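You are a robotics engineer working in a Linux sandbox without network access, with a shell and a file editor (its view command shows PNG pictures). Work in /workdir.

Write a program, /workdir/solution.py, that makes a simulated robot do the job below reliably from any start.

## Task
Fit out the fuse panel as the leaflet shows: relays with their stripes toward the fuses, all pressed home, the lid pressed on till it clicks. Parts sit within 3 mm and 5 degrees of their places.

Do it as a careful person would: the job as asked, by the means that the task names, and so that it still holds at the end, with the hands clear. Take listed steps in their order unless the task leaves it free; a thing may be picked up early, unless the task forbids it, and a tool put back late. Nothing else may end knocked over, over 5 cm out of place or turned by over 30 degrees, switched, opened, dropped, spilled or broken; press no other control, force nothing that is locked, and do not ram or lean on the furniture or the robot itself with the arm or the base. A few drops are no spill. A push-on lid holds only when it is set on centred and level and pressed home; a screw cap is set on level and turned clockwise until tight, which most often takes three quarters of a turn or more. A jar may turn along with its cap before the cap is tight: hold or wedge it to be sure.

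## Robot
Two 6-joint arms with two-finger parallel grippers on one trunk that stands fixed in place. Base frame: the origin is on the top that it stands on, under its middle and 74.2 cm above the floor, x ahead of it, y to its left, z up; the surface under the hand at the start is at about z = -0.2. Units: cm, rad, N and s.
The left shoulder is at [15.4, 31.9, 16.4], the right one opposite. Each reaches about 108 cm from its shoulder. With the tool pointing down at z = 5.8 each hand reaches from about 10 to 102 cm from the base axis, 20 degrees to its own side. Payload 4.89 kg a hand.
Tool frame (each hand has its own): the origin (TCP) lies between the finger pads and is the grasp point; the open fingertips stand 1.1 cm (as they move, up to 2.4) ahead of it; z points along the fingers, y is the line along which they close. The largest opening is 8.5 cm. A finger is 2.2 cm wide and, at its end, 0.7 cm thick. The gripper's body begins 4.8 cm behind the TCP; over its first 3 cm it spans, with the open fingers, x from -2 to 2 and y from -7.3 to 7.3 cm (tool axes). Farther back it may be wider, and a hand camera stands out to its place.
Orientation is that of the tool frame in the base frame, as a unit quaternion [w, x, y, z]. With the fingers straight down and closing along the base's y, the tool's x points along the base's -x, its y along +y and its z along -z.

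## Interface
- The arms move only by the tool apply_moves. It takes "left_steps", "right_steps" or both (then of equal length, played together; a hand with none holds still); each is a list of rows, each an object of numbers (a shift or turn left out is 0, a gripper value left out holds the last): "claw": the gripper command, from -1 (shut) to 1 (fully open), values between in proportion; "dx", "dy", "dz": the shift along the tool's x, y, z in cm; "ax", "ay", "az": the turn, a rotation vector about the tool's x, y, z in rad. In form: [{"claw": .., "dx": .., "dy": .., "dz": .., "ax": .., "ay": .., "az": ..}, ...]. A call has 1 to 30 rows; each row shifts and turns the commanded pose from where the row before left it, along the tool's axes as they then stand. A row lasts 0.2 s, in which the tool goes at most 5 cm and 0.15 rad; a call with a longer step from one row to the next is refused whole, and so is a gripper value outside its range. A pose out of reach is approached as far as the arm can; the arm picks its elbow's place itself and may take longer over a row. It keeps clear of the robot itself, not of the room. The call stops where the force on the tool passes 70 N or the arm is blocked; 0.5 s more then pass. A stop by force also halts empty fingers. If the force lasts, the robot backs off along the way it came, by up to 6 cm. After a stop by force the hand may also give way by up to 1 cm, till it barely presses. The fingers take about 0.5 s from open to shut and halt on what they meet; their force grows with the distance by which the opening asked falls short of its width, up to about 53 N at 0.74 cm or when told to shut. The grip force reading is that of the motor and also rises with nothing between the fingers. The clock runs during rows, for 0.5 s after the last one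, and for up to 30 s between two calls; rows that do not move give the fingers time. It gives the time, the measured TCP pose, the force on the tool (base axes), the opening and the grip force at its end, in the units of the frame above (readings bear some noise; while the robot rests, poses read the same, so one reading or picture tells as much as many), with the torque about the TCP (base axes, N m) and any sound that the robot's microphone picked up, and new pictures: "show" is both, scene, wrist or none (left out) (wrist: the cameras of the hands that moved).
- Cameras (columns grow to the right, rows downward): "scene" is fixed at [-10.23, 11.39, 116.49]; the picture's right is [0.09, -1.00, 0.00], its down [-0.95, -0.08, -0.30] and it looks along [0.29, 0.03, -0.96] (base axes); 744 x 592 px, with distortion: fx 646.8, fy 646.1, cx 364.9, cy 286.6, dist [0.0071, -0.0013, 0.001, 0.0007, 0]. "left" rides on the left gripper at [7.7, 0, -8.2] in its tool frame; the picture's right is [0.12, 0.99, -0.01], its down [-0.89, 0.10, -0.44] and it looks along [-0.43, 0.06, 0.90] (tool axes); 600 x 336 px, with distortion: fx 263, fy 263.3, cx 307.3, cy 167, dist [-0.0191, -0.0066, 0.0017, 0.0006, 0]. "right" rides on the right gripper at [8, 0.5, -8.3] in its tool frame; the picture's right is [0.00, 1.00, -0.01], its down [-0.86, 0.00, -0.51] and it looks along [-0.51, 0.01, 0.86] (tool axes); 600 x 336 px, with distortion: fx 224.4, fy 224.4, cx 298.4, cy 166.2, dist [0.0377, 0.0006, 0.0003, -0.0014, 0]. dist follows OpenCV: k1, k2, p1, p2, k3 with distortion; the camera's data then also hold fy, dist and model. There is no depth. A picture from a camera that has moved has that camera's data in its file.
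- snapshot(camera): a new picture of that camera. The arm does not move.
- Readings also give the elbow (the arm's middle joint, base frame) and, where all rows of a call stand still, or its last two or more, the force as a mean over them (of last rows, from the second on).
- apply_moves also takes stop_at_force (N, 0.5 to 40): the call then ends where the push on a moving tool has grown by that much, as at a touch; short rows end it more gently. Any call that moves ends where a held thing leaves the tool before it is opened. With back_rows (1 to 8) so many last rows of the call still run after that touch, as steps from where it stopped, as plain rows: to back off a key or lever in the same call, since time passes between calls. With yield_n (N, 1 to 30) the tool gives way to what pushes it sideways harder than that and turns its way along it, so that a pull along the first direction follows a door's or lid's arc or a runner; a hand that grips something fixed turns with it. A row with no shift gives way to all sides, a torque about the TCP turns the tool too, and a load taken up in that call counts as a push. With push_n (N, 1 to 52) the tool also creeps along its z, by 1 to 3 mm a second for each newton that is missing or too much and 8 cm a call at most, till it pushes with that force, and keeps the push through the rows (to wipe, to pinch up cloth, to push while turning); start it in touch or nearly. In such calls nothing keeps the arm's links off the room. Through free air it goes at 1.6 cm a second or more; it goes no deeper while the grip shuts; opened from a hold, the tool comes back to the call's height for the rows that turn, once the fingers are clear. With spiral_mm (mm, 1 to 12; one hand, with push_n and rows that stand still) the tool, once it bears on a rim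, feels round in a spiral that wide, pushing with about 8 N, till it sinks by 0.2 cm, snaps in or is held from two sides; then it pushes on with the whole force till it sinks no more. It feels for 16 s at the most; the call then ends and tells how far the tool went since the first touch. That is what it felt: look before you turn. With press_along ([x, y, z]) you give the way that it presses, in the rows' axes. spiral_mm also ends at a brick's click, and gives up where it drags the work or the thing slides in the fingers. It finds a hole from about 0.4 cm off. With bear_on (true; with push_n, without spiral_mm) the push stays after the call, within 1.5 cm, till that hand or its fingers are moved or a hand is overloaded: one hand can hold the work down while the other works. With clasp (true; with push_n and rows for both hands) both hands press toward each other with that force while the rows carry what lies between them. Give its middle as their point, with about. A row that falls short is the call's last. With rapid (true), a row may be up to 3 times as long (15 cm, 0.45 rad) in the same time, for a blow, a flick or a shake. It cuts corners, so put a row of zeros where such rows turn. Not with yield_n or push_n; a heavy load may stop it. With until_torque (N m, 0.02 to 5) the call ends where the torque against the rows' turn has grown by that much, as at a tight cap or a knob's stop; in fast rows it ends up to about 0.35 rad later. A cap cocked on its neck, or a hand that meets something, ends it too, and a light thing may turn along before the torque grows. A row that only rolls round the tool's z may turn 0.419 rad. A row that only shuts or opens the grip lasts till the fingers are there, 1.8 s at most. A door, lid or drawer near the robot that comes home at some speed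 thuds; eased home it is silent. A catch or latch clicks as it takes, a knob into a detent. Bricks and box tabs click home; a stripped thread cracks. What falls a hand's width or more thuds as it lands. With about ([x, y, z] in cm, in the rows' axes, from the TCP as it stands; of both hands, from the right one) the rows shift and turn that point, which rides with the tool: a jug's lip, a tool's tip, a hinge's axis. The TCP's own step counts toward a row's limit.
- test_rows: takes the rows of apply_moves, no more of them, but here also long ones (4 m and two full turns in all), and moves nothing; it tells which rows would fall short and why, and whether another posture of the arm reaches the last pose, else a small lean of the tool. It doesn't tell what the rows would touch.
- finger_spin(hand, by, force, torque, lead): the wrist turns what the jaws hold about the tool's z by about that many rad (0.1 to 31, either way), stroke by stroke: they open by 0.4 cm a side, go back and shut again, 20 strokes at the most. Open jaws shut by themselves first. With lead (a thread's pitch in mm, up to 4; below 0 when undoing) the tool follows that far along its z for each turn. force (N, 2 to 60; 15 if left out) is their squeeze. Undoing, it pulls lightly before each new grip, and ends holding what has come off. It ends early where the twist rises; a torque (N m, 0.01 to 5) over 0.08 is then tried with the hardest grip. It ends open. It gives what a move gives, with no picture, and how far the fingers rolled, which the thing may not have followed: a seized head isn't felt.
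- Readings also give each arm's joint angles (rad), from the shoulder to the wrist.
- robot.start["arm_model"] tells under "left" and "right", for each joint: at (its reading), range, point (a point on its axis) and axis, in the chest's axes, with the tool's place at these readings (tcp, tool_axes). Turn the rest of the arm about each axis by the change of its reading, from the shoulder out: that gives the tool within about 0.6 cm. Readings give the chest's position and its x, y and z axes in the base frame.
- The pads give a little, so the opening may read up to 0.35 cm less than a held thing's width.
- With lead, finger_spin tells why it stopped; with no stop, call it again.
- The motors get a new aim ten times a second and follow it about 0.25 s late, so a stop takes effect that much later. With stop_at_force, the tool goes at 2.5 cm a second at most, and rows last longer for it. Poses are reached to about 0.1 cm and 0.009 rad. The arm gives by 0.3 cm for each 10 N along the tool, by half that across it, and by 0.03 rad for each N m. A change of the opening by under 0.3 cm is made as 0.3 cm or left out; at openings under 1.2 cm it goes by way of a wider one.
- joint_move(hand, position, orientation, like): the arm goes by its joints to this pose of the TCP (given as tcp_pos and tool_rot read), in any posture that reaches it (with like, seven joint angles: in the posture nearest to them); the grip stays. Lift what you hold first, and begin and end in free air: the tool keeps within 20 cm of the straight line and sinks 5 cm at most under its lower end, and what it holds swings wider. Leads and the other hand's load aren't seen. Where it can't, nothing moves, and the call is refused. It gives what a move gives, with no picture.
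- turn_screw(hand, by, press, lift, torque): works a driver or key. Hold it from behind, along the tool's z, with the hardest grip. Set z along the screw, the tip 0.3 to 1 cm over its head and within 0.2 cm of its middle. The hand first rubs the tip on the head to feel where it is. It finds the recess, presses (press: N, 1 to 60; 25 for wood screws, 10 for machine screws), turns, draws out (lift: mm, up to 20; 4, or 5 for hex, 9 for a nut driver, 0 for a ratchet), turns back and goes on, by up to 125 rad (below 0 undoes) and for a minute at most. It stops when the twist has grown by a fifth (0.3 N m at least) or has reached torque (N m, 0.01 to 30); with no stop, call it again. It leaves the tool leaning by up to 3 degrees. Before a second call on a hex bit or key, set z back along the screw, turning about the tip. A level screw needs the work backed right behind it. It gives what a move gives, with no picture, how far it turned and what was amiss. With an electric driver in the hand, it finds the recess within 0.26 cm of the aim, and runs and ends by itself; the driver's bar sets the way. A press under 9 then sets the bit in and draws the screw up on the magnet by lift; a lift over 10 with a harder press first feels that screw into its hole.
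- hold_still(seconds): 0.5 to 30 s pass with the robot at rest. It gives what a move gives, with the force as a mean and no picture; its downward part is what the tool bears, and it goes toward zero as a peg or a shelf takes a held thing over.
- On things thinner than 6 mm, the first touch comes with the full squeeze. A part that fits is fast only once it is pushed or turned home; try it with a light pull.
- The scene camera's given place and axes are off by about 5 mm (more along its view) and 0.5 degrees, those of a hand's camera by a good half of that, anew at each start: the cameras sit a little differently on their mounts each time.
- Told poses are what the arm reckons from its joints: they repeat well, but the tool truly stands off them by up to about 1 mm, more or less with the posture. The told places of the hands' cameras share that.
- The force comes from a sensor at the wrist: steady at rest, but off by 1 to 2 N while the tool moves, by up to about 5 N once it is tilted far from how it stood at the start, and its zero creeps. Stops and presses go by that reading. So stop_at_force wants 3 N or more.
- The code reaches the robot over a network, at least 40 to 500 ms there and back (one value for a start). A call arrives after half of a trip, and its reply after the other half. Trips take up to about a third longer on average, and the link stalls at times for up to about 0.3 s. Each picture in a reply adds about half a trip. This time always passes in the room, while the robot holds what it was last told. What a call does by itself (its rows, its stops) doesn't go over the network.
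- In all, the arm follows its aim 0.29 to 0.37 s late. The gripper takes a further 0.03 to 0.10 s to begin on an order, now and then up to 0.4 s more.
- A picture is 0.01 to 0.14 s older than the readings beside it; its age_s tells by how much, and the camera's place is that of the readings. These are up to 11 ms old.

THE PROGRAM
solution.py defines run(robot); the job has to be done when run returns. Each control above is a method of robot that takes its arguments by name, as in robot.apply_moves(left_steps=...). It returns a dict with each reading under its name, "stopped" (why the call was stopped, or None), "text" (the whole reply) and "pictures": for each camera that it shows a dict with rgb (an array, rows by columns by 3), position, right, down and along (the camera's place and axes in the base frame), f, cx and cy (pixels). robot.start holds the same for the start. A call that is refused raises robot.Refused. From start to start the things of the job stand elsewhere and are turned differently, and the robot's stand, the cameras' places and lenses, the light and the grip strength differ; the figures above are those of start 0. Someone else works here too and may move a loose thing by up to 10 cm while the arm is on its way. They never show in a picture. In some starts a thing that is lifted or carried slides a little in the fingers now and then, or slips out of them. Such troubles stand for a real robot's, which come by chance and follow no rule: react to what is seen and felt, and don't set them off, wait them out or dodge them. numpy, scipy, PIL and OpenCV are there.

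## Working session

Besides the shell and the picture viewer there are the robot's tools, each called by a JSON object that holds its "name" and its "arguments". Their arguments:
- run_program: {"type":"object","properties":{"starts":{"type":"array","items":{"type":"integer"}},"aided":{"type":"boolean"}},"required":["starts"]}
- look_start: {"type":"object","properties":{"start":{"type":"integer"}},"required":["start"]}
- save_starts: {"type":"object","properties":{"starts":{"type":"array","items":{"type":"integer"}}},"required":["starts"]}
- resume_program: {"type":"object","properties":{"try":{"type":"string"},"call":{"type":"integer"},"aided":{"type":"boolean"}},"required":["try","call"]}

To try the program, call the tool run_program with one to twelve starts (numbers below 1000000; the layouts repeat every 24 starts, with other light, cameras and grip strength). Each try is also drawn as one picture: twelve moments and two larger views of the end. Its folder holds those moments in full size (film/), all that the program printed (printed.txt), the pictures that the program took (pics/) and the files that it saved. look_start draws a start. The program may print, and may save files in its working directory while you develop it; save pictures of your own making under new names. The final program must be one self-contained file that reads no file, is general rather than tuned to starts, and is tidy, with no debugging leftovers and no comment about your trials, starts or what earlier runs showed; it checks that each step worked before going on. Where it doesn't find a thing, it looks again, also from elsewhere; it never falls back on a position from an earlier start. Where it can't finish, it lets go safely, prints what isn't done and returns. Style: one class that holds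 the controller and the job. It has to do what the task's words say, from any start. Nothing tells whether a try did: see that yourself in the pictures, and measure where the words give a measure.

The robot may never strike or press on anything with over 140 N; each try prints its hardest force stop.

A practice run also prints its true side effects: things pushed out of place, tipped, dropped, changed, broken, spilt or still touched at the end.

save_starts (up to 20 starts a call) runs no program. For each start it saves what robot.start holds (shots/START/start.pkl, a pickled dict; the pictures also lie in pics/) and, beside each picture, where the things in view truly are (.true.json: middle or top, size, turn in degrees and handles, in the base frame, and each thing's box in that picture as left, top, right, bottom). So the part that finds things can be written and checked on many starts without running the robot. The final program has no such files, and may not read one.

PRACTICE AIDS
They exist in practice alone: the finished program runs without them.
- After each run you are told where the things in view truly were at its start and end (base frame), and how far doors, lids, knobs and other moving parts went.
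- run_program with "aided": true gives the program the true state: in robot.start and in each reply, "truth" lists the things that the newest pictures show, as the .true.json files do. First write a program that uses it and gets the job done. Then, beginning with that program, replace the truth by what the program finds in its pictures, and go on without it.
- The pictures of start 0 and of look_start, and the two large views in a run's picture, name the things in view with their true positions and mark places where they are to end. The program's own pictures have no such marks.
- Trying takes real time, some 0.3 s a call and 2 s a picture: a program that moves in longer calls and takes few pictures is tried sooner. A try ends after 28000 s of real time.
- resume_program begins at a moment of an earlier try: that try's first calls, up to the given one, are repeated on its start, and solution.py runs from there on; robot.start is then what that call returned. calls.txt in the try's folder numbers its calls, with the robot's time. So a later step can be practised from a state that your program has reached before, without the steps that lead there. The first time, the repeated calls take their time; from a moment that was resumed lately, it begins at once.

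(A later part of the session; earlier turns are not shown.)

```bash
cd /workdir; cat src/40_panel.py src/45_leaflet.py
```

```text
    # ------------------------------------------------------------------ the panel

    @staticmethod
    def seat_kind(seat):
        return "fuse" if seat[0] else "relay"

    def seat_pose(self, seat, hand=None):
        """The pose of a part that is pressed home in this seat, as the given hand reckons it."""
        row, column = seat
        head = np.array([(column - 2) * PITCH, ROWS[row], BODY[self.seat_kind(seat)][2]]) * self.scale
        return self.panel_for.get(hand, self.panel) @ frame(head, -Z, Y)

    def outline_points(self):
        """Points on the white outlines of the sockets at scale 1, and the direction across the line at each."""
        points, across = [], []
        for row, column in SEATS:
            width, height = OUTLINE[self.seat_kind((row, column))]
            middle = np.array([(column - 2) * PITCH, ROWS[row], 0])
            for side, share in product((-0.5, 0.5), (-0.25, 0.25)):
                points += [middle + (share * width, side * height, 0), middle + (side * width, share * (height - 1), 0)]
                across += [Y, X]
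        return np.array(points), np.array(across)

    def climb(self, score, start, spread, rounds=14, count=150):
        """Maximise a score over parameter rows by drawing ever closer round the best ones."""
        best, spread = np.array(start, float), np.array(spread, float)
        for _ in range(rounds):
            trials = best + self.random.normal(size=(count, len(best))) * spread
            trials[0] = best
            elite = trials[np.argsort(-score(trials))[:count // 12]]
            spread = 0.45 * spread + 0.45 * np.sqrt(np.mean((elite - best) ** 2, 0))
            best = np.average(elite, 0, np.linspace(1, 0.1, len(elite)) ** 2)
        return best, float(score(best[None])[0])

    @staticmethod
    def upright(place):
        """Poses from rows that begin with x, y, z and a turn about the vertical."""
        return shift(place[..., :3]) @ spin(Z, place[..., 3])

    def outline_score(self, view, blur):
        """A score for rows of x, y, z, turn and scale: how well the outlines meet bright lines in the picture."""
        points, _ = self.outline_points()
        blank = np.array([((column - 2) * PITCH + u, v, 0) for column in range(5) for u in (-0.5, 0.5) for v in (4.7, 3.7, 1.4, -3)])
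        grey = view.picture["rgb"].mean(-1).astype(np.float32)
        lines = cv2.morphologyEx(np.log(grey + 15), cv2.MORPH_TOPHAT, np.ones((5, 5)))
        lines = cv2.GaussianBlur(np.minimum(lines, 0.4), (0, 0), blur)

        def score(rows):
            place = self.upright(rows)
            on, off = (self.sample(lines, self.project(view, carry(place, p * rows[:, 4, None, None]))) for p in (points, blank))
            return on.mean(1) - off.mean(1)
        return score

    def find_panel(self, view):
        """The panel's rough pose from a wide picture, or None."""
        rows = grid(np.arange(15, 48, 0.7), np.arange(-25, 25, 0.7), [self.table + 3.5], np.arange(-2.3, -0.8, 0.08), [0.96])
        coarse, fine = self.outline_score(view, 2), self.outline_score(view, 1)
        scores = np.concatenate([coarse(batch) for batch in np.array_split(rows, 20)])
        fits = [self.climb(fine, rows[i], (0.3, 0.3, 0, 0.03, 0.03)) for i in np.argsort(-scores)[:8]]
        row, quality = max(fits, key=lambda fit: fit[1])
        return self.upright(row) if quality > 0.05 else None

    def measure_outlines(self, view, row):
        """Where the outlines cross the picture: which were seen, a pixel on each, and its normal there."""
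        points, across = self.outline_points()
        along = np.cross(Z, across)
        offsets = np.arange(-0.36, 0.361, 0.02)

        def pixels(local):
            return self.project(view, carry(self.upright(row), local * row[4]))

        strips = points[:, None, None] + offsets[:, None, None] * across[:, None, None] + np.linspace(-0.3, 0.3, 9)[:, None] * along[:, None, None]
        profile = self.sample(view.picture["rgb"].mean(-1).astype(np.float32), pixels(strips)).mean(-1)
        ridge = profile[:, 10:-10] - np.maximum(profile[:, :-20], profile[:, 20:])
        window = ridge.argmax(1)[:, None] + np.arange(21)
        peak = np.take_along_axis(profile, window, 1)
        weight = np.maximum(peak - peak.max(1, keepdims=True) + ridge.max(1, keepdims=True) / 2, 1e-6)
        found = points + np.average(offsets[window], 1, weight)[:, None] * across
        normal = unit(pixels(found + 0.1 * along) - pixels(found))[:, ::-1] * (1, -1)
        seen = (ridge.max(1) > 10) & self.in_sight(view, carry(self.upright(row), points * row[4]))
        return seen, pixels(found), normal

    def calibrate(self, hand, views):
        """Fit the panel's pose and size, and the true place of this hand's camera, to pictures of the outlines."""
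        points, _ = self.outline_points()
        guess = np.r_[self.panel[:3, 3], np.arctan2(self.panel[1, 0], self.panel[0, 0]), self.scale]
        marks = []
        for view in views:
            rows = guess + grid(*[np.arange(-1.5, 1.6, 0.25)] * 2, [0], [0], np.arange(-0.12, 0.13, 0.03))
            row = rows[self.outline_score(view, 2.5)(rows).argmax()]
            marks.append(self.measure_outlines(view, self.climb(self.outline_score(view, 1), row, (0.15, 0.15, 0, 0.015, 0.02))[0]))

        def misfit(values):
            world = carry(self.upright(values), points * values[4])
            lens = shift(values[5:8]) @ turn(values[8:])
            errors = [dot(self.project(Item(picture=view.picture, pose=view.told @ lens), world) - pixel, normal)[seen]
                      for view, (seen, pixel, normal) in zip(views, marks)]
            return np.concatenate(errors + [values[5:8], values[8:] * 60])

        fit = least_squares(misfit, np.r_[guess, np.zeros(6)], loss="soft_l1", f_scale=0.3, x_scale="jac")
        if np.median(np.abs(fit.fun)) > 0.4 or len(fit.fun) < 50 * len(views):
            raise RuntimeError("the pictures of the panel do not agree")
        self.lens[hand] = shift(fit.x[5:8]) @ turn(fit.x[8:])
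        self.panel_for[hand] = self.upright(fit.x)
        share = 1 / len(self.panel_for)
        both = guess + share * (fit.x[:5] - guess)
        self.panel, self.scale = self.upright(both), both[4]
        self.table = both[2] - PANEL_HEIGHT * self.scale

    def study_panel(self, hand):
        """Look at the panel from several sides with one hand, and calibrate on it."""
        right, back, _, middle = self.panel[:3].T
        toward = INWARD[hand] * right
        stations = [(Z + 0.27 * toward, -toward, 17), (Z - 0.6 * back, back, 18), (Z + 0.2 * back, back, 27), (Z - 0.27 * toward, toward, 17)]
        views = [self.look_at(middle - down, side, distance, [hand], down, loyalty=30) for side, down, distance in stations]
        self.calibrate(hand, views)
        return views

    # ------------------------------------------------------------------ the leaflet

    def sheet(self, rows):
        """Leaflet poses from rows of x, y, z, turn, width, slope and lean."""
        return self.upright(rows) @ spin(X, rows[..., 5]) @ spin(Z, rows[..., 6])

    def drawing_score(self, view, drawings, margin):
        """A score for leaflet rows: how much darker the drawings are than the paper just round them."""
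        ring = np.array([(a, b, 0) for edge in (-1, 1) for along in (-0.8, -0.4, 0.4, 0.8) for a, b in ((edge, along), (along, edge))])
        inner, outer = (np.vstack([carry(shift((u, v, 0)) @ spin(Z, tilt), ring * (wide + grow, high + grow, 0))
                                   for u, v, wide, high, tilt in drawings]) for grow in (-margin, margin))
        light = cv2.GaussianBlur(view.tone[..., 0], (0, 0), 1.5)

        def score(rows):
            ink, paper = (self.sample(light, self.project(view, carry(self.sheet(rows), points * rows[:, 4, None, None])))
                          for points in (inner, outer))
            return np.mean(np.tanh(2 * (paper - ink)) * (ink > 2), 1)
        return score

    def find_leaflet(self, view):
        """The leaflet as a wide picture shows it, or None."""
        rows = grid(np.arange(38, 70, 1.2), np.arange(-35, 35, 1.2), [self.table], np.arange(-2.1, -1, 0.1), [43], [LEAFLET_SLOPE], [0])
        coarse, fine = self.drawing_score(view, DRAWINGS, 0.025), self.drawing_score(view, DRAWINGS, 0.012)
        scores = np.concatenate([coarse(batch) for batch in np.array_split(rows, 20)])
        fits = [self.climb(fine, rows[i], (0.8, 0.8, 0, 0.05, 1.5, 0, 0)) for i in np.argsort(-scores)[:6]]
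        row, quality = max(fits, key=lambda fit: fit[1])
        return Item(row=row, pose=self.sheet(row), size=(row[4], LEAFLET_HEIGHT * row[4])) if quality > 0.5 else None

    def hue(self, hand, rgb):
        """The hue angle and the saturation of colours that this hand's camera saw."""
        red, green, blue = balanced = np.moveaxis(rgb / self.white[hand], -1, 0)
        return np.arctan2(np.sqrt(3) * (green - blue), 2 * red - green - blue), 1 - balanced.min(0) / (balanced.max(0) + 1e-6)

    def read_leaflet(self, view):
        """The colour that the leaflet shows in each seat. Its greys give the camera's white balance."""
        row = self.climb(self.drawing_score(view, DRAWINGS[-2:], 0.02), self.leaflet.row, (0.7, 0.7, 0.7, 0.02, 0, 0.01, 0.01))[0]
        row, quality = self.climb(self.drawing_score(view, DRAWINGS[-1:], 0.004), row, (0.2, 0.2, 0.2, 0.01, 0, 0.01, 0.01), 20)
        spots = np.array([(0.302 + 0.0487 * (column - 2), (0.1955, 0.1365, 0.0855)[line], 0) for line, column in SEATS])
        spots[SEATS.index((1, 2))] = (-0.061, 0.176, 0)  # from above, the lid's handle hides this seat
        patches = carry(self.sheet(row), (spots[:, None] + grid(np.linspace(-0.006, 0.006, 7), (-0.002, 0, 0.002), [0])) * row[4])
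        if quality < 0.5 or not self.in_sight(view, patches).all():
            raise RuntimeError("the leaflet cannot be read")
        rgb = view.picture["rgb"].astype(np.float32)
        page = carry(self.sheet(row), grid(np.linspace(-0.2, 0.48, 60), np.linspace(0.02, 0.5, 40), [0]) * row[4])
        greys = self.sample(rgb, self.project(view, page[self.in_sight(view, page)]))
        greys = greys[(greys.max(1) < 245) & (greys.min(1) > 30)]
        self.white[view.hand] = np.median(greys / greys.mean(1, keepdims=True), 0)
        return np.median(self.sample(rgb, self.project(view, patches)), 1)
```

```bash
cd /workdir; cat src/50_things.py
```

```text
    # ------------------------------------------------------------------ fitting shapes to pictures

    def balanced(self, view):
        """A picture's tones with the camera's colour cast taken out."""
        return view.tone - self.tone(100 * self.white[view.hand]) * np.float32((0, 1, 1))

    def appraise(self, view, boxes):
        """Note for each pixel how far off the known things are, and how surely something else shows there."""
        eye, rays = view.pose[:3, 3], self.rays[view.hand][1::3, 1::3] @ view.pose[:3, :3].T
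        known, bench, paper = (cv2.resize(self.ray_depth(eye, rays, group), view.robot.shape[::-1], interpolation=cv2.INTER_NEAREST)
                               for group in (boxes, [self.bench()], [self.leaflet_box(1)]))
        view.depth = np.min([view.robot, known + 0.3, paper], 0)
        tone = self.balanced(view)
        bare = tone[(bench < view.depth) & (tone[..., 1] - tone[..., 2] > 0.15)]
        if len(bare) > 5000:
            self.wood[view.hand] = np.median(bare, 0)
        wood = self.wood[view.hand]
        chroma, light = tone[..., 1:], tone[..., 0] - wood[0]
        share = np.clip(chroma @ wood[1:] / (wood[1:] @ wood[1:]), 0.8, 1.25)
        odd = ramp(norm(chroma - share[..., None] * wood[1:], axis=-1), 0.07, 0.17)
        dull = cv2.dilate(np.uint8(known < 999), np.ones((7, 7))) > 0
        odd[dull] *= np.maximum(ramp(norm(chroma, axis=-1), 0.25, 0.4), ramp(light, -0.1, 0.15))[dull]
        view.layers = np.dstack([tone, odd])

    def across(self, view, points, along, offsets):
        """A view's layers at some pixels to either side of edges, and how long the edges look there."""
        pixels = self.project(view, points)
        stretch = self.project(view, points + 0.1 * along) - pixels
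        normal = unit(stretch)[..., ::-1] * (1, -1)
        values = self.sample(view.layers, pixels + np.multiply.outer(offsets, normal))
        return values, norm(stretch, axis=-1) * self.in_sight(view, points, view.depth)

    def box_score(self, views, size, colour=None):
        """A score for poses of a box: how well its edges and its colour show in the views."""
        edges = [(axis, a * np.roll(axis, 1), b * np.roll(axis, 2), share)
                 for axis in (X, Y, Z) for a, b, share in product((-1, 1), (-1, 1), (-0.38, -0.13, 0.13, 0.38))]
        points = np.array([share * axis + (a + b) / 2 for axis, a, b, share in edges]) * size
        faces = np.array([[a, b] for _, a, b, _ in edges])

        def score(poses):
            total, weight = 2.0, 8.0
            world = carry(poses, points)
            along = np.cross(faces[:, 0], faces[:, 1]) @ np.swapaxes(poses[:, :3, :3], 1, 2)
            for view in views:
                facing = dot(unit(carry(inv(poses), [view.pose[:3, 3]]) - points)[:, :, None], faces) > 0
                rim = facing[..., 0] != facing[..., 1]
                values, length = self.across(view, world, np.where(facing[..., :1], along, -along), (1.2, 3.5, -1.2, -3.5))
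                member = values[..., 3]
                if colour is not None:
                    leeway = 0.12 + 0.55 * norm(colour[1:])
                    member = member * ramp(norm((values[..., :3] - colour) / (0.8 + 2 * leeway, leeway, leeway), axis=-1), 1.4, 0.8)
                contrast = np.tanh(4 * norm(values[0, ..., :3] - values[2, ..., :3], axis=-1))
                outline = 0.4 * contrast + 0.3 * (member[:2] - member[2:]).sum(0)
                crease = facing.all(-1)
                total = total + np.sum(length * (rim * outline + 0.2 * crease * contrast), 1)
                weight = weight + np.sum(length * (rim + 0.1 * crease), 1)
            return total / weight
        return score

    def fit_box(self, score, pose, spread, normal=None):
        """Improve a box's pose, freely or sliding on the plane with this normal; spread is in cm and rad."""
        basis = np.eye(4) if normal is None else frame(0 * Z, normal @ pose[:3, :3], (0.5, 0.6, 0.7))

        def poses(rows):
            return pose @ basis @ shift(rows[..., :3]) @ turn(rows[..., 3:]) @ basis.T

        free = np.repeat(spread, 3) * (1 if normal is None else (1, 1, 0, 0, 0, 1))
        row, quality = self.climb(lambda rows: score(poses(rows)), np.zeros(6), free, 16 if normal is None else 9, 72)
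        return poses(row), quality

    def pin_score(self, views, kind, pose):
        """How well the edges of a part's pins show in the views."""
        width, (start, length) = PIN_WIDTH[kind], (BODY[kind][2], BELOW_BODY[kind][2])
        marks = []
        for x, y, flat in PINS[kind]:
            marks += [((x, y, start + share * length) + side * width * flat, Z) for side in (-0.5, 0.5) for share in (0.3, 0.55, 0.8)]
            marks += [((x, y, start + length) + side * width * flat, flat) for side in (-0.2, 0.2)]
        points, along = np.swapaxes(marks, 0, 1)
        points, along = carry(pose, points * self.scale), along @ pose[:3, :3].T
        if points[:, 2].min() < self.table - 0.4:
            return 0
        total, weight = 1.0, 3.0
        for view in views:
            rays = points - view.pose[:3, 3]
            values, length = self.across(view, points, along, (-1.7, 1.7))
            length *= self.ray_depth(view.pose[:3, 3], unit(rays), self.boxes_of(Item(kind=kind, pose=pose))[:1]) > norm(rays, axis=1)
            brassy = ramp(-values[..., 2].min(0), 0.15, 0.4) if kind == "relay" else 1
            total += length @ (brassy * np.tanh(4 * norm(values[0, :, :3] - values[1, :, :3], axis=1)))
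            weight += length.sum()
        return total / weight

    # ------------------------------------------------------------------ finding loose things

    def nearest_views(self, views, point, count):
        seeing = [view for view in views if self.in_sight(view, point, view.depth)]
        return sorted(seeing, key=lambda view: norm(view.pose[:3, 3] - point))[:count]

    def colour_at(self, views, point):
        """The tone of what lies at a point, its hue and saturation, and how light it is beside the bench."""
        patch = point + grid(*[(-0.4, -0.2, 0, 0.2, 0.4)] * 2, [0])
        around = point * (1, 1, 0) + grid(*[np.linspace(-9, 9, 16)] * 2, [self.table])
        readings = []
        for view in self.nearest_views(views, point, 4) or views:
            pixels = self.project(view, patch)
            tone = np.median(self.sample(view.layers, pixels)[:, :3], 0)
            hue, saturation = self.hue(view.hand, np.median(self.sample(view.picture["rgb"], pixels), 0))
            bench = self.sample(view.layers, self.project(view, around))
            bench = bench[(bench[:, 3] < 0.3) & self.in_sight(view, around, view.depth), 0]
            readings.append([*tone, np.cos(hue), np.sin(hue), saturation, tone[0] - np.median([*bench, self.wood[view.hand][0]])])
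        *tone, cos, sin, saturation, light = np.median(readings, 0)
        return Item(tone=np.array(tone), hue=np.arctan2(sin, cos), saturation=saturation, light=light)

    @staticmethod
    def colour_gap(a, b):
        """How unlike two colours are; about 1 between red and orange, and between grey and white."""
        vivid = [ramp(colour.saturation, 0.2, 0.3) for colour in (a, b)]
        hue = abs((a.hue - b.hue + np.pi) % (2 * np.pi) - np.pi) / 0.3
        return 4 * abs(vivid[0] - vivid[1]) + min(vivid) * hue + (1 - max(vivid)) * abs(a.light - b.light) / 0.4

    def chart(self, views, cells):
        """For points over the bench, how surely an unknown thing is there."""
        total, weight = 0, 1e-6
        for view in views:
            trust = self.in_sight(view, cells, view.depth) / np.sum((cells - view.pose[:3, 3]) ** 2, -1)
            total, weight = total + trust * self.sample(view.layers[..., 3], self.project(view, cells)), weight + trust
        return np.float32(total / weight)

    def bench_cells(self):
        pose, half = self.bench()
        u, v = (np.arange(-reach, reach, CELL) for reach in half[:2])
        return carry(pose, grid(u, v, half[2:])).reshape(len(u), len(v), 3)

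    def find_large(self, kind, views):
        """The lid or a holder, if the views show it."""
        size = np.multiply(BELOW_BODY.get(kind, BODY[kind]), self.scale)
        cells = self.bench_cells() + size * Z
        chart = self.chart(views, cells)
        offsets = grid(*[np.arange(-40, 41) * CELL] * 2, [0]).reshape(81, 81, 3)
        guesses = []
        for angle in np.arange(0, np.pi, 0.1):
            beyond = box_distance(offsets, [box(spin(Z, angle), 0 * Z, size)])
            inside, ring = beyond < 0, (beyond > 0) & (beyond < 2)
            match = cv2.filter2D(chart, -1, inside / inside.sum() - 0.5 * ring / ring.sum(), borderType=cv2.BORDER_CONSTANT)
            guesses.append((match.max(), angle, cells.reshape(-1, 3)[match.argmax()]))
        match, angle, top = max(guesses, key=lambda guess: guess[0])
        if match < 0.6:
            return None
        pose = frame(top - size * Z / 2, -Z, (self.panel @ spin(Z, angle))[:3, 1])
        score = self.box_score(self.nearest_views(views, top, 6), size)
        pose, quality = self.fit_box(score, self.fit_box(score, pose, (0.6, 0.05), Z)[0], (0.15, 0.015), Z)
        return Item(kind=kind, pose=shift((BODY[kind][2] * self.scale * (kind == "lid") + size[2] / 2) * Z) @ pose, quality=quality, match=match)

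    def kind_of(self, colour):
        return self.seat_kind(min(SEATS, key=lambda seat: self.colour_gap(colour, self.plan[seat])))

    def fit_body(self, views, point, size, tone):
        """The pose of a part's body near a point, and how well it fits. Most lie flat; some stand or lean."""
        score = self.box_score(views, size, tone)
        heights = np.unique(np.round([self.table, point[2] - 0.8], 2)) + size[1] / 2
        places = self.upright(grid(*np.add.outer(point[:2], (-0.6, -0.2, 0.2, 0.6)), heights, np.arange(0, np.pi, 0.2)))
        lying = places @ spin(X, np.pi / 2)
        pose, quality = self.fit_box(score, lying[score(lying).argmax()], (0.25, 0.12), Z)
        if quality > 0.8 or len(views) < 2:
            return pose, quality
        places = self.upright(grid(*np.add.outer(point[:2], (-0.5, 0, 0.5)), point[2] + np.arange(-0.5, 2.1, 0.5), np.arange(0, np.pi, 0.3)))
        rests = [np.eye(4), spin(Y, np.pi / 2), spin(X, np.pi / 2)] if np.ptp(size) > 1 else [np.eye(4)]
        for start in [pose] + [places[score(places @ rest).argmax()] @ rest for rest in rests]:
            raised, merit = self.fit_box(score, start, (0.25, 0.15))
            lowest = raised[2, 3] - np.abs(raised[2, :3]) @ size / 2 - self.table
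            propped = box_distance(raised[:3, 3], self.obstacles()) < 2.3 or raised[2, 3] > self.table + size[1] / 2 + 0.45
            if merit - 0.05 > quality and lowest > -0.2 and propped:
                pose, quality = raised, merit - 0.05
        return pose, quality

    def fit_part(self, views, point):
        """The fuse or relay that shows at a point, or None."""
        views = self.nearest_views(views, point, 4)
        if not views:
            return None
        colour = self.colour_at(views, point)
        for _ in range(2):
            kind = self.kind_of(colour)
            size = np.multiply(BODY[kind], self.scale)
            pose, quality = self.fit_body(views, point, size, colour.tone)
            colour = self.colour_at(views, pose[:3, 3] + 0.45 * Z / np.max(np.abs(pose[2, :3]) / size))
            if self.kind_of(colour) == kind:
                options = [pose @ twist @ shift(-size * Z / 2) for twist in CUBE_TURNS
                           if np.allclose(np.abs(twist[:3, :3]) @ size, size, atol=0.4)]
                pins = [self.pin_score(views, kind, option) for option in options]
                pose = options[int(np.argmax(pins))]
                other = max(p for p, o in zip(pins, options) if o[:3, 2] @ pose[:3, 2] < 0.9)
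                return Item(kind=kind, pose=pose, colour=colour, quality=quality, pins=(max(pins), other))
        return None

    def middle(self, thing):
        return self.boxes_of(thing)[0][0][:3, 3]

    def find_parts(self, views, centre, radius):
        """The fuses and relays that the views show within a radius, on the bench or on something."""
        cells = self.bench_cells()
        for pose, half in self.obstacles():
            if abs(pose[2, 2]) > 0.99 and half.max() > 4:
                covered = box_distance(cells, [(pose, half + 99 * Z)]) < 0
                cells[covered, 2] = np.maximum(cells[covered, 2], pose[2, 3] + half[2])
        cells += 0.8 * Z
        chart = self.chart(views, cells)
        peaks = cv2.GaussianBlur(chart, (0, 0), 0.7 / CELL) - 0.7 * cv2.GaussianBlur(chart, (0, 0), 3 / CELL)
        found = (peaks == cv2.dilate(peaks, np.ones((5, 5)))) & (peaks > 0.3) & (norm((cells - centre)[..., :2], axis=-1) < radius)
        parts = []
        for point, peak in zip(cells[found][np.argsort(-peaks[found])][:30], -np.sort(-peaks[found])):
            if box_distance(point, [piece for part in parts for piece in self.boxes_of(part)]) > 0.3:
                part = self.fit_part(views, point)
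                if part is not None and part.quality > 0.42 and box_distance(self.middle(part), [*self.panel_boxes(), self.leaflet_box(1)]) > 0:
                    part.peak = peak
                    parts.append(part)
        return parts
```

```bash
cd /workdir; cat dev/collect.py dev/off.py dev/t_find.py dev/ed.py dev/dry.py; ls runs old
```

```text
def run(robot):
    import pickle, time
    J = FusePanelFitter(robot); rec = []; truth = {}; t0 = time.time()
    snap = robot.snapshot
    class R:
        start = robot.start; Refused = robot.Refused; apply_moves = robot.apply_moves; test_rows = robot.test_rows
        @staticmethod
        def snapshot(camera):
            o = snap(camera=camera)
            for t in o.get('truth', []): truth[(t['name'], tuple(t['centre']))] = t
            rec.append(dict(tag=tag, hand=camera, picture=o['pictures'][camera], truth=o.get('truth'), reply={k: v for k, v in J.reply.items() if k not in ('pictures', 'truth', 'text')}))
            return o
    J.robot = R
    try:
        for h in HANDS:
            g = J.aim[h].copy(); g[2, 3] = 38; J.line(h, g)
        tag = 'wide'
        v = J.look_at((42, 0, 0), (-0.35, 0, 1), 48, ['right'], X, 30)
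        J.panel = J.find_panel(v); J.scale = 0.96
        v = J.look_at((55, 0, 10), (-0.8, 0, 1), 48, ['right'], X, 30)
        J.leaflet = J.find_leaflet(v); J.headroom = 7.5
        for h in ('right', 'left'):
            tag = 'cal'; J.study_panel(h)
            T = J.leaflet.pose
            tag = 'leaf'; J.look_at(carry(T, np.array([[.2, .14, 0]]) * J.leaflet.size[0])[0], T[:3, 2], 21, [h], unit(T[:3, 1] * (1, 1, 0)), 20)
            right, back, _, middle = J.panel[:3].T
            s = INWARD[h]; tag = 'survey'
            for u, v in ((13, 13), (40, 17), (42, -6), (13, -16)):
                J.look_at(middle + s * u * right + v * back - 4 * Z, Z - 0.35 * np.sign(v) * back, 31, [h], back, 10)
            J.look_at((10, s * 26, 0), (.3, -.3 * s, 1), 31, [h], X, 10)
        parts = [t for t in truth.values() if t['name'] in ('blade fuse', 'cube relay')]
        boxes = J.fixtures() + [box(shift(t['centre']) @ spin(Z, np.radians(t['yaw'])), (0, 0, 0), t['size']) for t in truth.values() if 'holder' in t['name'] or 'lid' in t['name']]
        parts.sort(key=lambda t: box_distance(np.array(t['centre']), boxes) - 10 * (t['tilt'] != 90))
        for t in [t for t in parts if 'fuse' in t['name']][:3] + [t for t in parts if 'relay' in t['name']][:3]:
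            a = J.random.uniform(0, 6.3); d = np.array([np.cos(a), np.sin(a), 0]); tag = ('close', t['name'], tuple(t['centre']))
            v = J.look_at(t['centre'], Z + .45 * d, 19)
            J.look_at(t['centre'], Z - .45 * d, 19, [v.hand])
    finally:
        for r in rec: r['picture'] = dict(r['picture'], rgb=cv2.imencode('.png', r['picture']['rgb'])[1])
        pickle.dump(dict(rec=rec, truth=list(truth.values()), start={k: v for k, v in robot.start.items()}), open('rec.pkl', 'wb'))
        print(len(truth))
import sys,pickle,glob,time,re
sys.path.insert(0,'/workdir/dev')
from sol import *
np.set_printoptions(precision=2,suppress=True,linewidth=190)
def runs(pat='runs/01*'):
    return sorted(glob.glob('/workdir/'+pat+'/rec.pkl'))
def opened(f):
    d=pickle.load(open(f,'rb'))
    class R: start=d['start']
    J=FusePanelFitter(R); J.data=d; J.name=f.split('/')[-2]
    return J
def view(J,r):
    p=dict(r['picture'],rgb=cv2.imdecode(r['picture']['rgb'],1))
    J.reply=r['reply']; J.robot.snapshot=lambda camera:{'pictures':{camera:p}}
    v=J.look(r['hand']); v.tag=r['tag']; v.truth=r['truth']; v.reply=r['reply']; return v
def views(J,tag,hand=None):
    return [view(J,r) for r in J.data['rec'] if (r['tag']==tag or r['tag'][0]==tag) and hand in (None,r['hand'])]
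def mont(ims,n,f='/workdir/tmp/a.png',s=1):
    h=max(i.shape[0] for i in ims);w=max(i.shape[1] for i in ims)
    ims=[np.pad(i if i.ndim==3 else np.dstack([i]*3),((0,h-i.shape[0]+2),(0,w-i.shape[1]+2),(0,0))) for i in ims]
    ims+= [0*ims[0]]*(-len(ims)%n)
    m=np.vstack([np.hstack(ims[i:i+n]) for i in range(0,len(ims),n)]).clip(0,255).astype(np.uint8)
    if s!=1: m=cv2.resize(m,None,fx=s,fy=s,interpolation=cv2.INTER_AREA if s<1 else cv2.INTER_CUBIC)
    cv2.imwrite(f,m[...,::-1])
import os
def allruns(): return [f for f in runs()+runs('old/011*') if 'start40' not in f and not re.search('011_start3[12]',f)]
def ready(f):
    J=opened(f); c=f.replace('rec.pkl','cal.pkl')
    if os.path.exists(c): vars(J).update(pickle.load(open(c,'rb'))); return J
    w=views(J,'wide'); J.panel=J.find_panel(w[0]); J.scale=.96; J.pal={}
    for h in ('right','left'): J.calibrate(h,views(J,'cal',h))
    J.leaflet=J.find_leaflet(views(J,'wide')[1])
    for h in ('right','left'):
        v=views(J,'leaf',h)
        if v: J.pal[h]=J.read_leaflet(v[0])
        else:
            m={k:np.median(np.vstack([x.picture['rgb'][:200].reshape(-1,3) for x in views(J,'survey',k)])+.1,0) for k in HANDS}
            g=J.white['right']*m['left']/m['right']; J.white[h]=g/g.mean(); J.pal[h]=J.pal['right']/J.white['right']*J.white[h]
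    pickle.dump({k:vars(J)[k] for k in 'panel scale table lens panel_for leaflet white pal mounts'.split()},open(c,'wb'))
    return J
import sys; sys.path.insert(0,'dev')
from off import *
def setplan(J):
    c=J.pal['left']; h,s=J.hue('left',c); l=np.log(c.mean(1)+15); l=l-l[s<.2].mean()+.25
    J.plan={k:Item(hue=h[i],saturation=s[i],light=l[i]) for i,k in enumerate(SEATS)}
def err(J,p,T):
    L=(BODY[p.kind][2]+BELOW_BODY.get(p.kind,(0,0,0))[2])*J.scale; c=carry(p.pose,[(0,0,L/2)])[0]
    T=[t for t in T if (t['name']==p.kind or t['name'].split()[-1]==p.kind)]
    if not T: return None,99,0
    t=min(T,key=lambda t:norm(c-t['centre']))
    if p.kind in PINS:
        a=np.degrees(np.arctan2(p.pose[1,2],p.pose[0,2]))-t['yaw']-90*(p.kind=='fuse'); a=(a+180)%360-180
    else: a=(np.degrees(np.arctan2(p.pose[1,0],p.pose[0,0]))-t['yaw']+90)%180-90
    return t,norm(c-t['centre']),a
def draw(J,v,p,n=90):
    im=cv2.resize(v.picture['rgb'],None,fx=2,fy=2,interpolation=cv2.INTER_CUBIC)
    for k,(P,h) in enumerate(J.boxes_of(p)):
        c=grid(*[(-1,1)]*3); q=J.project(v,carry(P,c*h))*2+.5
        for i in range(8):
            for j in range(i):
                if np.abs(c[i]-c[j]).sum()==2 and (k==0 or c[i,2]+c[j,2]==2): cv2.line(im,tuple(np.int32(q[i]*8)),tuple(np.int32(q[j]*8)),((0,255,255),(255,0,255))[k],1,cv2.LINE_AA,3)
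    return cv2.getRectSubPix(im,(2*n,2*n),tuple(J.project(v,J.middle(p))*2))
def desc(p): return '%s %s q%.2f pk%.2f pins %.2f/%.2f h%d s%.2f l%.2f'%(p.kind,p.pose[:3,3].round(1),p.quality,getattr(p,'peak',0),*p.pins,np.degrees(p.colour.hue),p.colour.saturation,p.colour.light)
if __name__=='__main__':
  ims=[];ALL=[]
  for f in allruns():
    if len(sys.argv)>1 and not any('start'+a in f for a in sys.argv[1:]): continue
    J=ready(f); setplan(J); T=J.data['truth']; V=views(J,'survey')+views(J,'cal'); t0=time.time(); out=[]
    for kind in ('lid','fuse holder','relay holder'):
        for v in V: J.appraise(v,J.obstacles())
        p=J.find_large(kind,V)
        if p is None: out.append('NO '+kind); continue
        J.things.append(p); t,e,a=err(J,p,T); out.append('%.2f %.2f e%.2f a%.1f'%(p.match,p.quality,e,a) if t else '%.2f %.2f'%(p.match,p.quality))
    for v in V: J.appraise(v,J.obstacles())
    P=J.find_parts(V,J.panel[:3,3],99); E=[err(J,p,T) for p in P]
    print(J.name,' | '.join(out),len(P),'%.0fs'%(time.time()-t0))
    for p,(t,e,a) in zip(P,E):
        if e>.45 or abs(a)>8 and p.kind=='fuse':
            print('    ',len(ims)//2,desc(p),'e%.2f a%d'%(e,a),t['tilt'] if e<3 else 'FALSE'); vs=J.nearest_views(V,J.middle(p)+.5*Z,2) or V; ims+=[draw(J,v,p,64) for v in (vs*2)[:2]]
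        else: ALL.append((p.kind=='fuse',e,abs(a),p.quality,p.peak,p.pins[0],p.pins[0]-p.pins[1]))
    for t in T:
        if t['name'] in('blade fuse','cube relay') and not any(x[0] is t and x[1]<2 for x in E): print('     MISSED',t['name'],t['centre'])
    pickle.dump(J.things+P,open(f.replace('rec.pkl','things.pkl'),'wb'))
  A=np.array(ALL)
  for k in (0,1): print(np.percentile(A[A[:,0]==k,1:],(0,5,50,95,100),0))
  if ims: mont(ims[:96],12)
def sub(f,a,b,n=1):
    f='/workdir/'+f; s=open(f).read(); assert s.count(a)>=1,(f,a); assert n==0 or s.count(a)==n,(f,a,s.count(a)); open(f,'w').write(s.replace(a,b))
import sys,pickle,copy;sys.path.insert(0,'.');sys.path.insert(0,'dev')
import solution as S, numpy as np
from scipy.spatial.transform import Rotation as Rot
class Fake:
    def __init__(s,n): s.start=pickle.load(open(f'/workdir/shots/{n}/start.pkl','rb'));s.st=copy.deepcopy(s.start)
    def apply_moves(s,**k):
        for h in('left','right'):
            p=np.array(s.st[h+'_tcp_pos']);R=S.q2R(s.st[h+'_tool_rot'])
            for r in k.get(h+'_steps',[]):
                p=p+R@[r.get(a,0) for a in('dx','dy','dz')];R=R@Rot.from_rotvec([r.get(a,0) for a in('ax','ay','az')]).as_matrix()
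            s.st[h+'_tcp_pos']=list(p);s.st[h+'_tool_rot']=list(np.roll(Rot.from_matrix(R).as_quat(),1))
        return dict(s.st)
    def snapshot(s,camera): return dict(s.st)
    def test_rows(s,**k): return {'text':''}
    def hold_still(s,**k): return dict(s.st)
import os;os.chdir('tmp')
S.run(Fake(int(sys.argv[1])))
old:
010_start24
011_start29
011_start30
011_start31
011_start32
011_start33
011_start35

runs:
004_start0
006_start0
007_start0
008_start0
009_start0
012_start24
012_start25
012_start26
012_start27
012_start28
012_start32
012_start34
012_start36
012_start37
012_start38
012_start39
012_start40
013_start31
013_start41
013_start42
013_start43
013_start44
013_start45
013_start46
013_start47
```

View /workdir/start0/pics/000_scene.png

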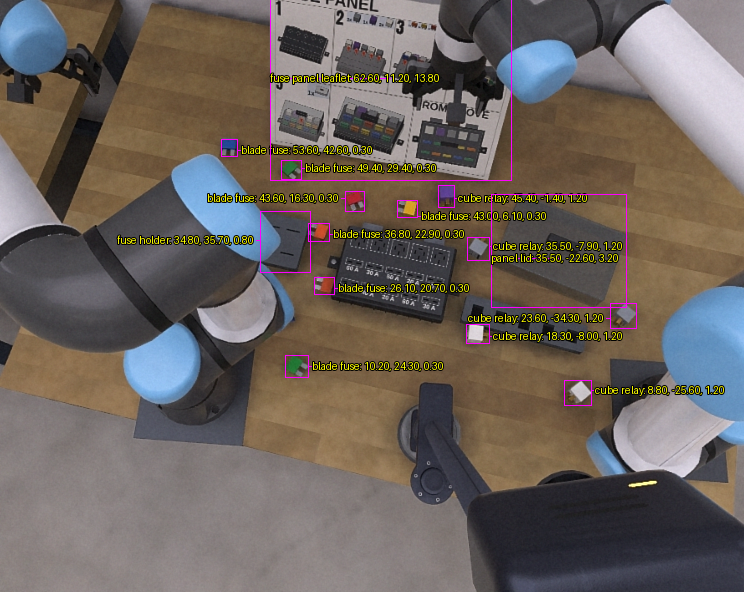

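```bash
cd /workdir; cat dev/base.py | head -150; ls runs/009_start0 runs/008_start0 runs/007_start0 runs/006_start0; ls runs/009_start0/pics runs/008_start0/pics runs/007_start0/pics runs/006_start0/pics; df -h . | tail -1
```

```text
import numpy as np, pickle, json, time
from scipy.spatial.transform import Rotation as Rot
def q2R(q): return Rot.from_quat([q[1],q[2],q[3],q[0]]).as_matrix()
def unit(v):
    v=np.asarray(v,float); return v/np.linalg.norm(v)
def frame(z,y):
    z=unit(z); y=np.asarray(y,float); y=unit(y-z*(y@z)); return np.column_stack([np.cross(y,z),y,z])
class B:
    def __init__(s,robot):
        s.r=robot; s.last=robot.start; s.n=0
        s.cmd={h:s.pose(h) for h in('left','right')}
    def pose(s,h): return np.array(s.last[h+'_tcp_pos']),q2R(s.last[h+'_tool_rot'])
    def rows(s,h,p,R,step=4.5,turn=0.14):
        p0,R0=s.cmd[h]; p=np.asarray(p,float)
        rv=Rot.from_matrix(R0.T@R).as_rotvec()
        n=max(1,int(np.ceil(max(np.linalg.norm(p-p0)/step,np.linalg.norm(rv)/turn))))
        out=[]
        for i in range(n):
            Ri=R0@Rot.from_rotvec(rv*i/n).as_matrix(); d=Ri.T@(p-p0)/n
            out.append(dict(zip(('dx','dy','dz','ax','ay','az'),map(float,[*d,*(rv/n)]))))
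        return out
    def go(s,h,p,R=None,claw=None,step=4.5,turn=0.14,show=None,v=False,**k):
        if R is None: R=s.cmd[h][1]
        rows=s.rows(h,p,R,step,turn)
        if claw is not None: rows[0]['claw']=claw
        for i in range(0,len(rows),30):
            kk=dict(k)
            if show and i+30>=len(rows): kk['show']=show
            s.last=s.r.apply_moves(**{h+'_steps':rows[i:i+30]},**kk)
            if s.last['stopped']: break
        pp,RR=s.pose(h)
        print(h,'t',s.last['time'],'->',np.round(p,2),'err',np.round(pp-p,2),np.round(Rot.from_matrix(RR@R.T).as_rotvec(),3),'F',s.last[h+'_force'],'w',s.last[h+'_gripper_width'],s.last['stopped'])
        if v: print(s.last['text'])
        s.cmd[h]=(pp,RR) if s.last['stopped'] or k else (np.asarray(p,float),R)
        return s.last
    def claw(s,h,c,**k):
        s.last=s.r.apply_moves(**{h+'_steps':[{'claw':c}]},**k)
        print(h,'claw',c,s.last[h+'_gripper_width'],s.last[h+'_finger_force'],s.last[h+'_force'],s.last[h+'_tcp_pos'],s.last['stopped'])
        return s.last
    def snap(s,c,name):
        o=s.r.snapshot(camera=c); o['state']={k:v for k,v in s.last.items() if k not in('pictures','truth')}
        pickle.dump(o,open(name+'.pkl','wb')); return o
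    def q(s,h): return np.delete(s.last[h+'_joint angles'],2)
    def gj(s,h,p,R,claw=None):
        p0,R0=s.cmd[h]; q0=ik(h,p0,R0); q1=ik(h,p,R)
        assert q1 is not None and (q1>LO).all() and (q1<HI).all(),(h,p,q1)
        P=[fk(h,q0+(q1-q0)*t) for t in np.linspace(0,1,301)]
        rows=[];a=(p0,R0)
        for i in range(1,301):
            if i==300 or np.linalg.norm(P[i+1][0]-a[0])>4.8 or Rot.from_matrix(a[1].T@P[i+1][1]).magnitude()>.145:
                rows.append(dict(zip(('dx','dy','dz','ax','ay','az'),map(float,[*(a[1].T@(P[i][0]-a[0])),*Rot.from_matrix(a[1].T@P[i][1]).as_rotvec()]))));a=P[i]
        if claw is not None: rows[0]['claw']=claw
        rows+=[{'dx':0}]*2
        for i in range(0,len(rows),30):
            s.last=s.r.apply_moves(**{h+'_steps':rows[i:i+30]})
            if s.last['stopped']: break
        pp,RR=s.pose(h)
        print(h,'J t',s.last['time'],'->',np.round(p,2),'err',np.round(pp-p,2),np.round(Rot.from_matrix(RR@R.T).as_rotvec(),3),'q',np.round(q1,2),s.last['stopped'])
        s.cmd[h]=(pp,RR) if s.last['stopped'] else (np.asarray(p,float),R)
    def mount(s,h):
        d=s.r.start;R=q2R(d[h+'_tool_rot']);p=d['pictures'][h]
        return R.T@(p['position']-d[h+'_tcp_pos']),R.T@np.column_stack([p['right'],p['down'],p['along']])
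    def aim(s,h,eye,tgt,right):
        t,Rc=s.mount(h);z=unit(np.array(tgt,float)-eye);x=unit(np.array(right)-z*(z@right));C=np.column_stack([x,np.cross(z,x),z])
        R=C@Rc.T;R=Rot.from_matrix(R).as_matrix();return np.array(eye)-R@t,R
    def tell(s,h,near=None):
        o=s.last;print('   ',{k:v for k,v in o.items() if k not in('pictures','truth','text') and not k.startswith(('left','right','chest'))},o[h+'_tcp_pos'],o[h+'_force'],o[h+'_wrist_torque'],o[h+'_gripper_width'])
    def true(s,name,near):
        o=s.r.snapshot(camera='scene');T=[t for t in o['truth'] if t['name']==name]
        t=min(T,key=lambda t:np.linalg.norm(np.array(t['centre'])-near));print('   TRUE',t['centre'],t['yaw'],t['tilt'],t['foot_top_z'])
def tip(w): return 2.43-5.715*(1-np.sqrt(1-((w/2-.55)/5.715)**2))
def cl(w): return w/4.25-1
PAN={'left':([28.81,7.80,3.83],-.152),'right':([28.87,7.76,3.84],-.156)}
def seat(h,row,i):
    c,a=PAN[h];U=np.array([np.sin(a),-np.cos(a),0]);V=np.array([np.cos(a),np.sin(a),0])
    return np.array(c)+.997*((i-2)*3.8*U+(4.2,-.4,-4.4)[row]*V),U,V
runs/006_start0:
cal_left0.pkl
cal_left1.pkl
cal_left2.pkl
cal_left3.pkl
cal_left4.pkl
cal_left5.pkl
cal_left6.pkl
cal_right0.pkl
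cal_right1.pkl
cal_right2.pkl
cal_right3.pkl
cal_right4.pkl
cal_right5.pkl
cal_right6.pkl
calls.txt
film
film.png
g1.pkl
g2.pkl
g3.pkl
g4.pkl
m1.pkl
pics
printed.txt
s1.pkl
solution.py

runs/007_start0:
a0.pkl
a1.pkl
a2.pkl
a3.pkl
b0.pkl
b1.pkl
b2.pkl
b3.pkl
b4.pkl
b5.pkl
calls.txt
film
film.png
pics
printed.txt
solution.py

runs/008_start0:
a00.pkl
a01.pkl
a10.pkl
a11.pkl
a20.pkl
a21.pkl
a30.pkl
a31.pkl
b00.pkl
b01.pkl
b20.pkl
b21.pkl
b50.pkl
b51.pkl
calls.txt
film
film.png
l0.pkl
l1.pkl
l2.pkl
l3.pkl
l4.pkl
pics
printed.txt
solution.py

runs/009_start0:
a1.pkl
a2.pkl
a3.pkl
b0.pkl
b2.pkl
b3.pkl
b4.pkl
calls.txt
film
film.png
l1.pkl
l2.pkl
l4.pkl
pics
printed.txt
solution.py
runs/006_start0/pics:
000_left.json
000_left.png
000_right.json
000_right.png
000_scene.json
000_scene.png
006_left.json
006_left.png
009_left.json
009_left.png
011_left.json
011_left.png
014_left.json
014_left.png
016_left.json
016_left.png
018_left.json
018_left.png
021_left.json
021_left.png
028_right.json
028_right.png
030_right.json
030_right.png
033_right.json
033_right.png
035_right.json
035_right.png
038_right.json
038_right.png
040_right.json
040_right.png
042_right.json
042_right.png
049_left.json
049_left.png
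052_left.json
052_left.png
054_left.json
054_left.png
056_left.json
056_left.png
072_left.json
072_left.png
073_scene.json
073_scene.png

runs/007_start0/pics:
000_left.json
000_left.png
000_right.json
000_right.png
000_scene.json
000_scene.png
004_right.json
004_right.png
007_right.json
007_right.png
012_left.json
012_left.png
016_left.json
016_left.png
017_right.json
017_right.png
021_left.json
021_left.png
022_right.json
022_right.png
027_left.json
027_left.png
045_left.json
045_left.png
048_left.json
048_left.png

runs/008_start0/pics:
000_left.json
000_left.png
000_right.json
000_right.png
000_scene.json
000_scene.png
003_right.json
003_right.png
007_right.json
007_right.png
012_left.json
012_left.png
016_right.json
016_right.png
020_left.json
020_left.png
021_right.json
021_right.png
030_left.json
030_left.png
034_right.json
034_right.png
038_right.json
038_right.png
043_left.json
043_left.png
046_right.json
046_right.png
051_left.json
051_left.png
052_right.json
052_right.png
079_left.json
079_left.png
083_right.json
083_right.png
086_right.json
086_right.png
090_right.json
090_right.png
091_scene.json
091_scene.png
110_right.json
110_right.png

runs/009_start0/pics:
000_left.json
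000_left.png
000_right.json
000_right.png
000_scene.json
000_scene.png
006_right.json
006_right.png
011_left.json
011_left.png
015_right.json
015_right.png
019_left.json
019_left.png
020_right.json
020_right.png
074_left.json
074_left.png
080_left.json
080_left.png
168_right.json
168_right.png
172_right.json
172_right.png
230_right.json
230_right.png
/dev/vda        252G  2.5G   79G   4% /
```

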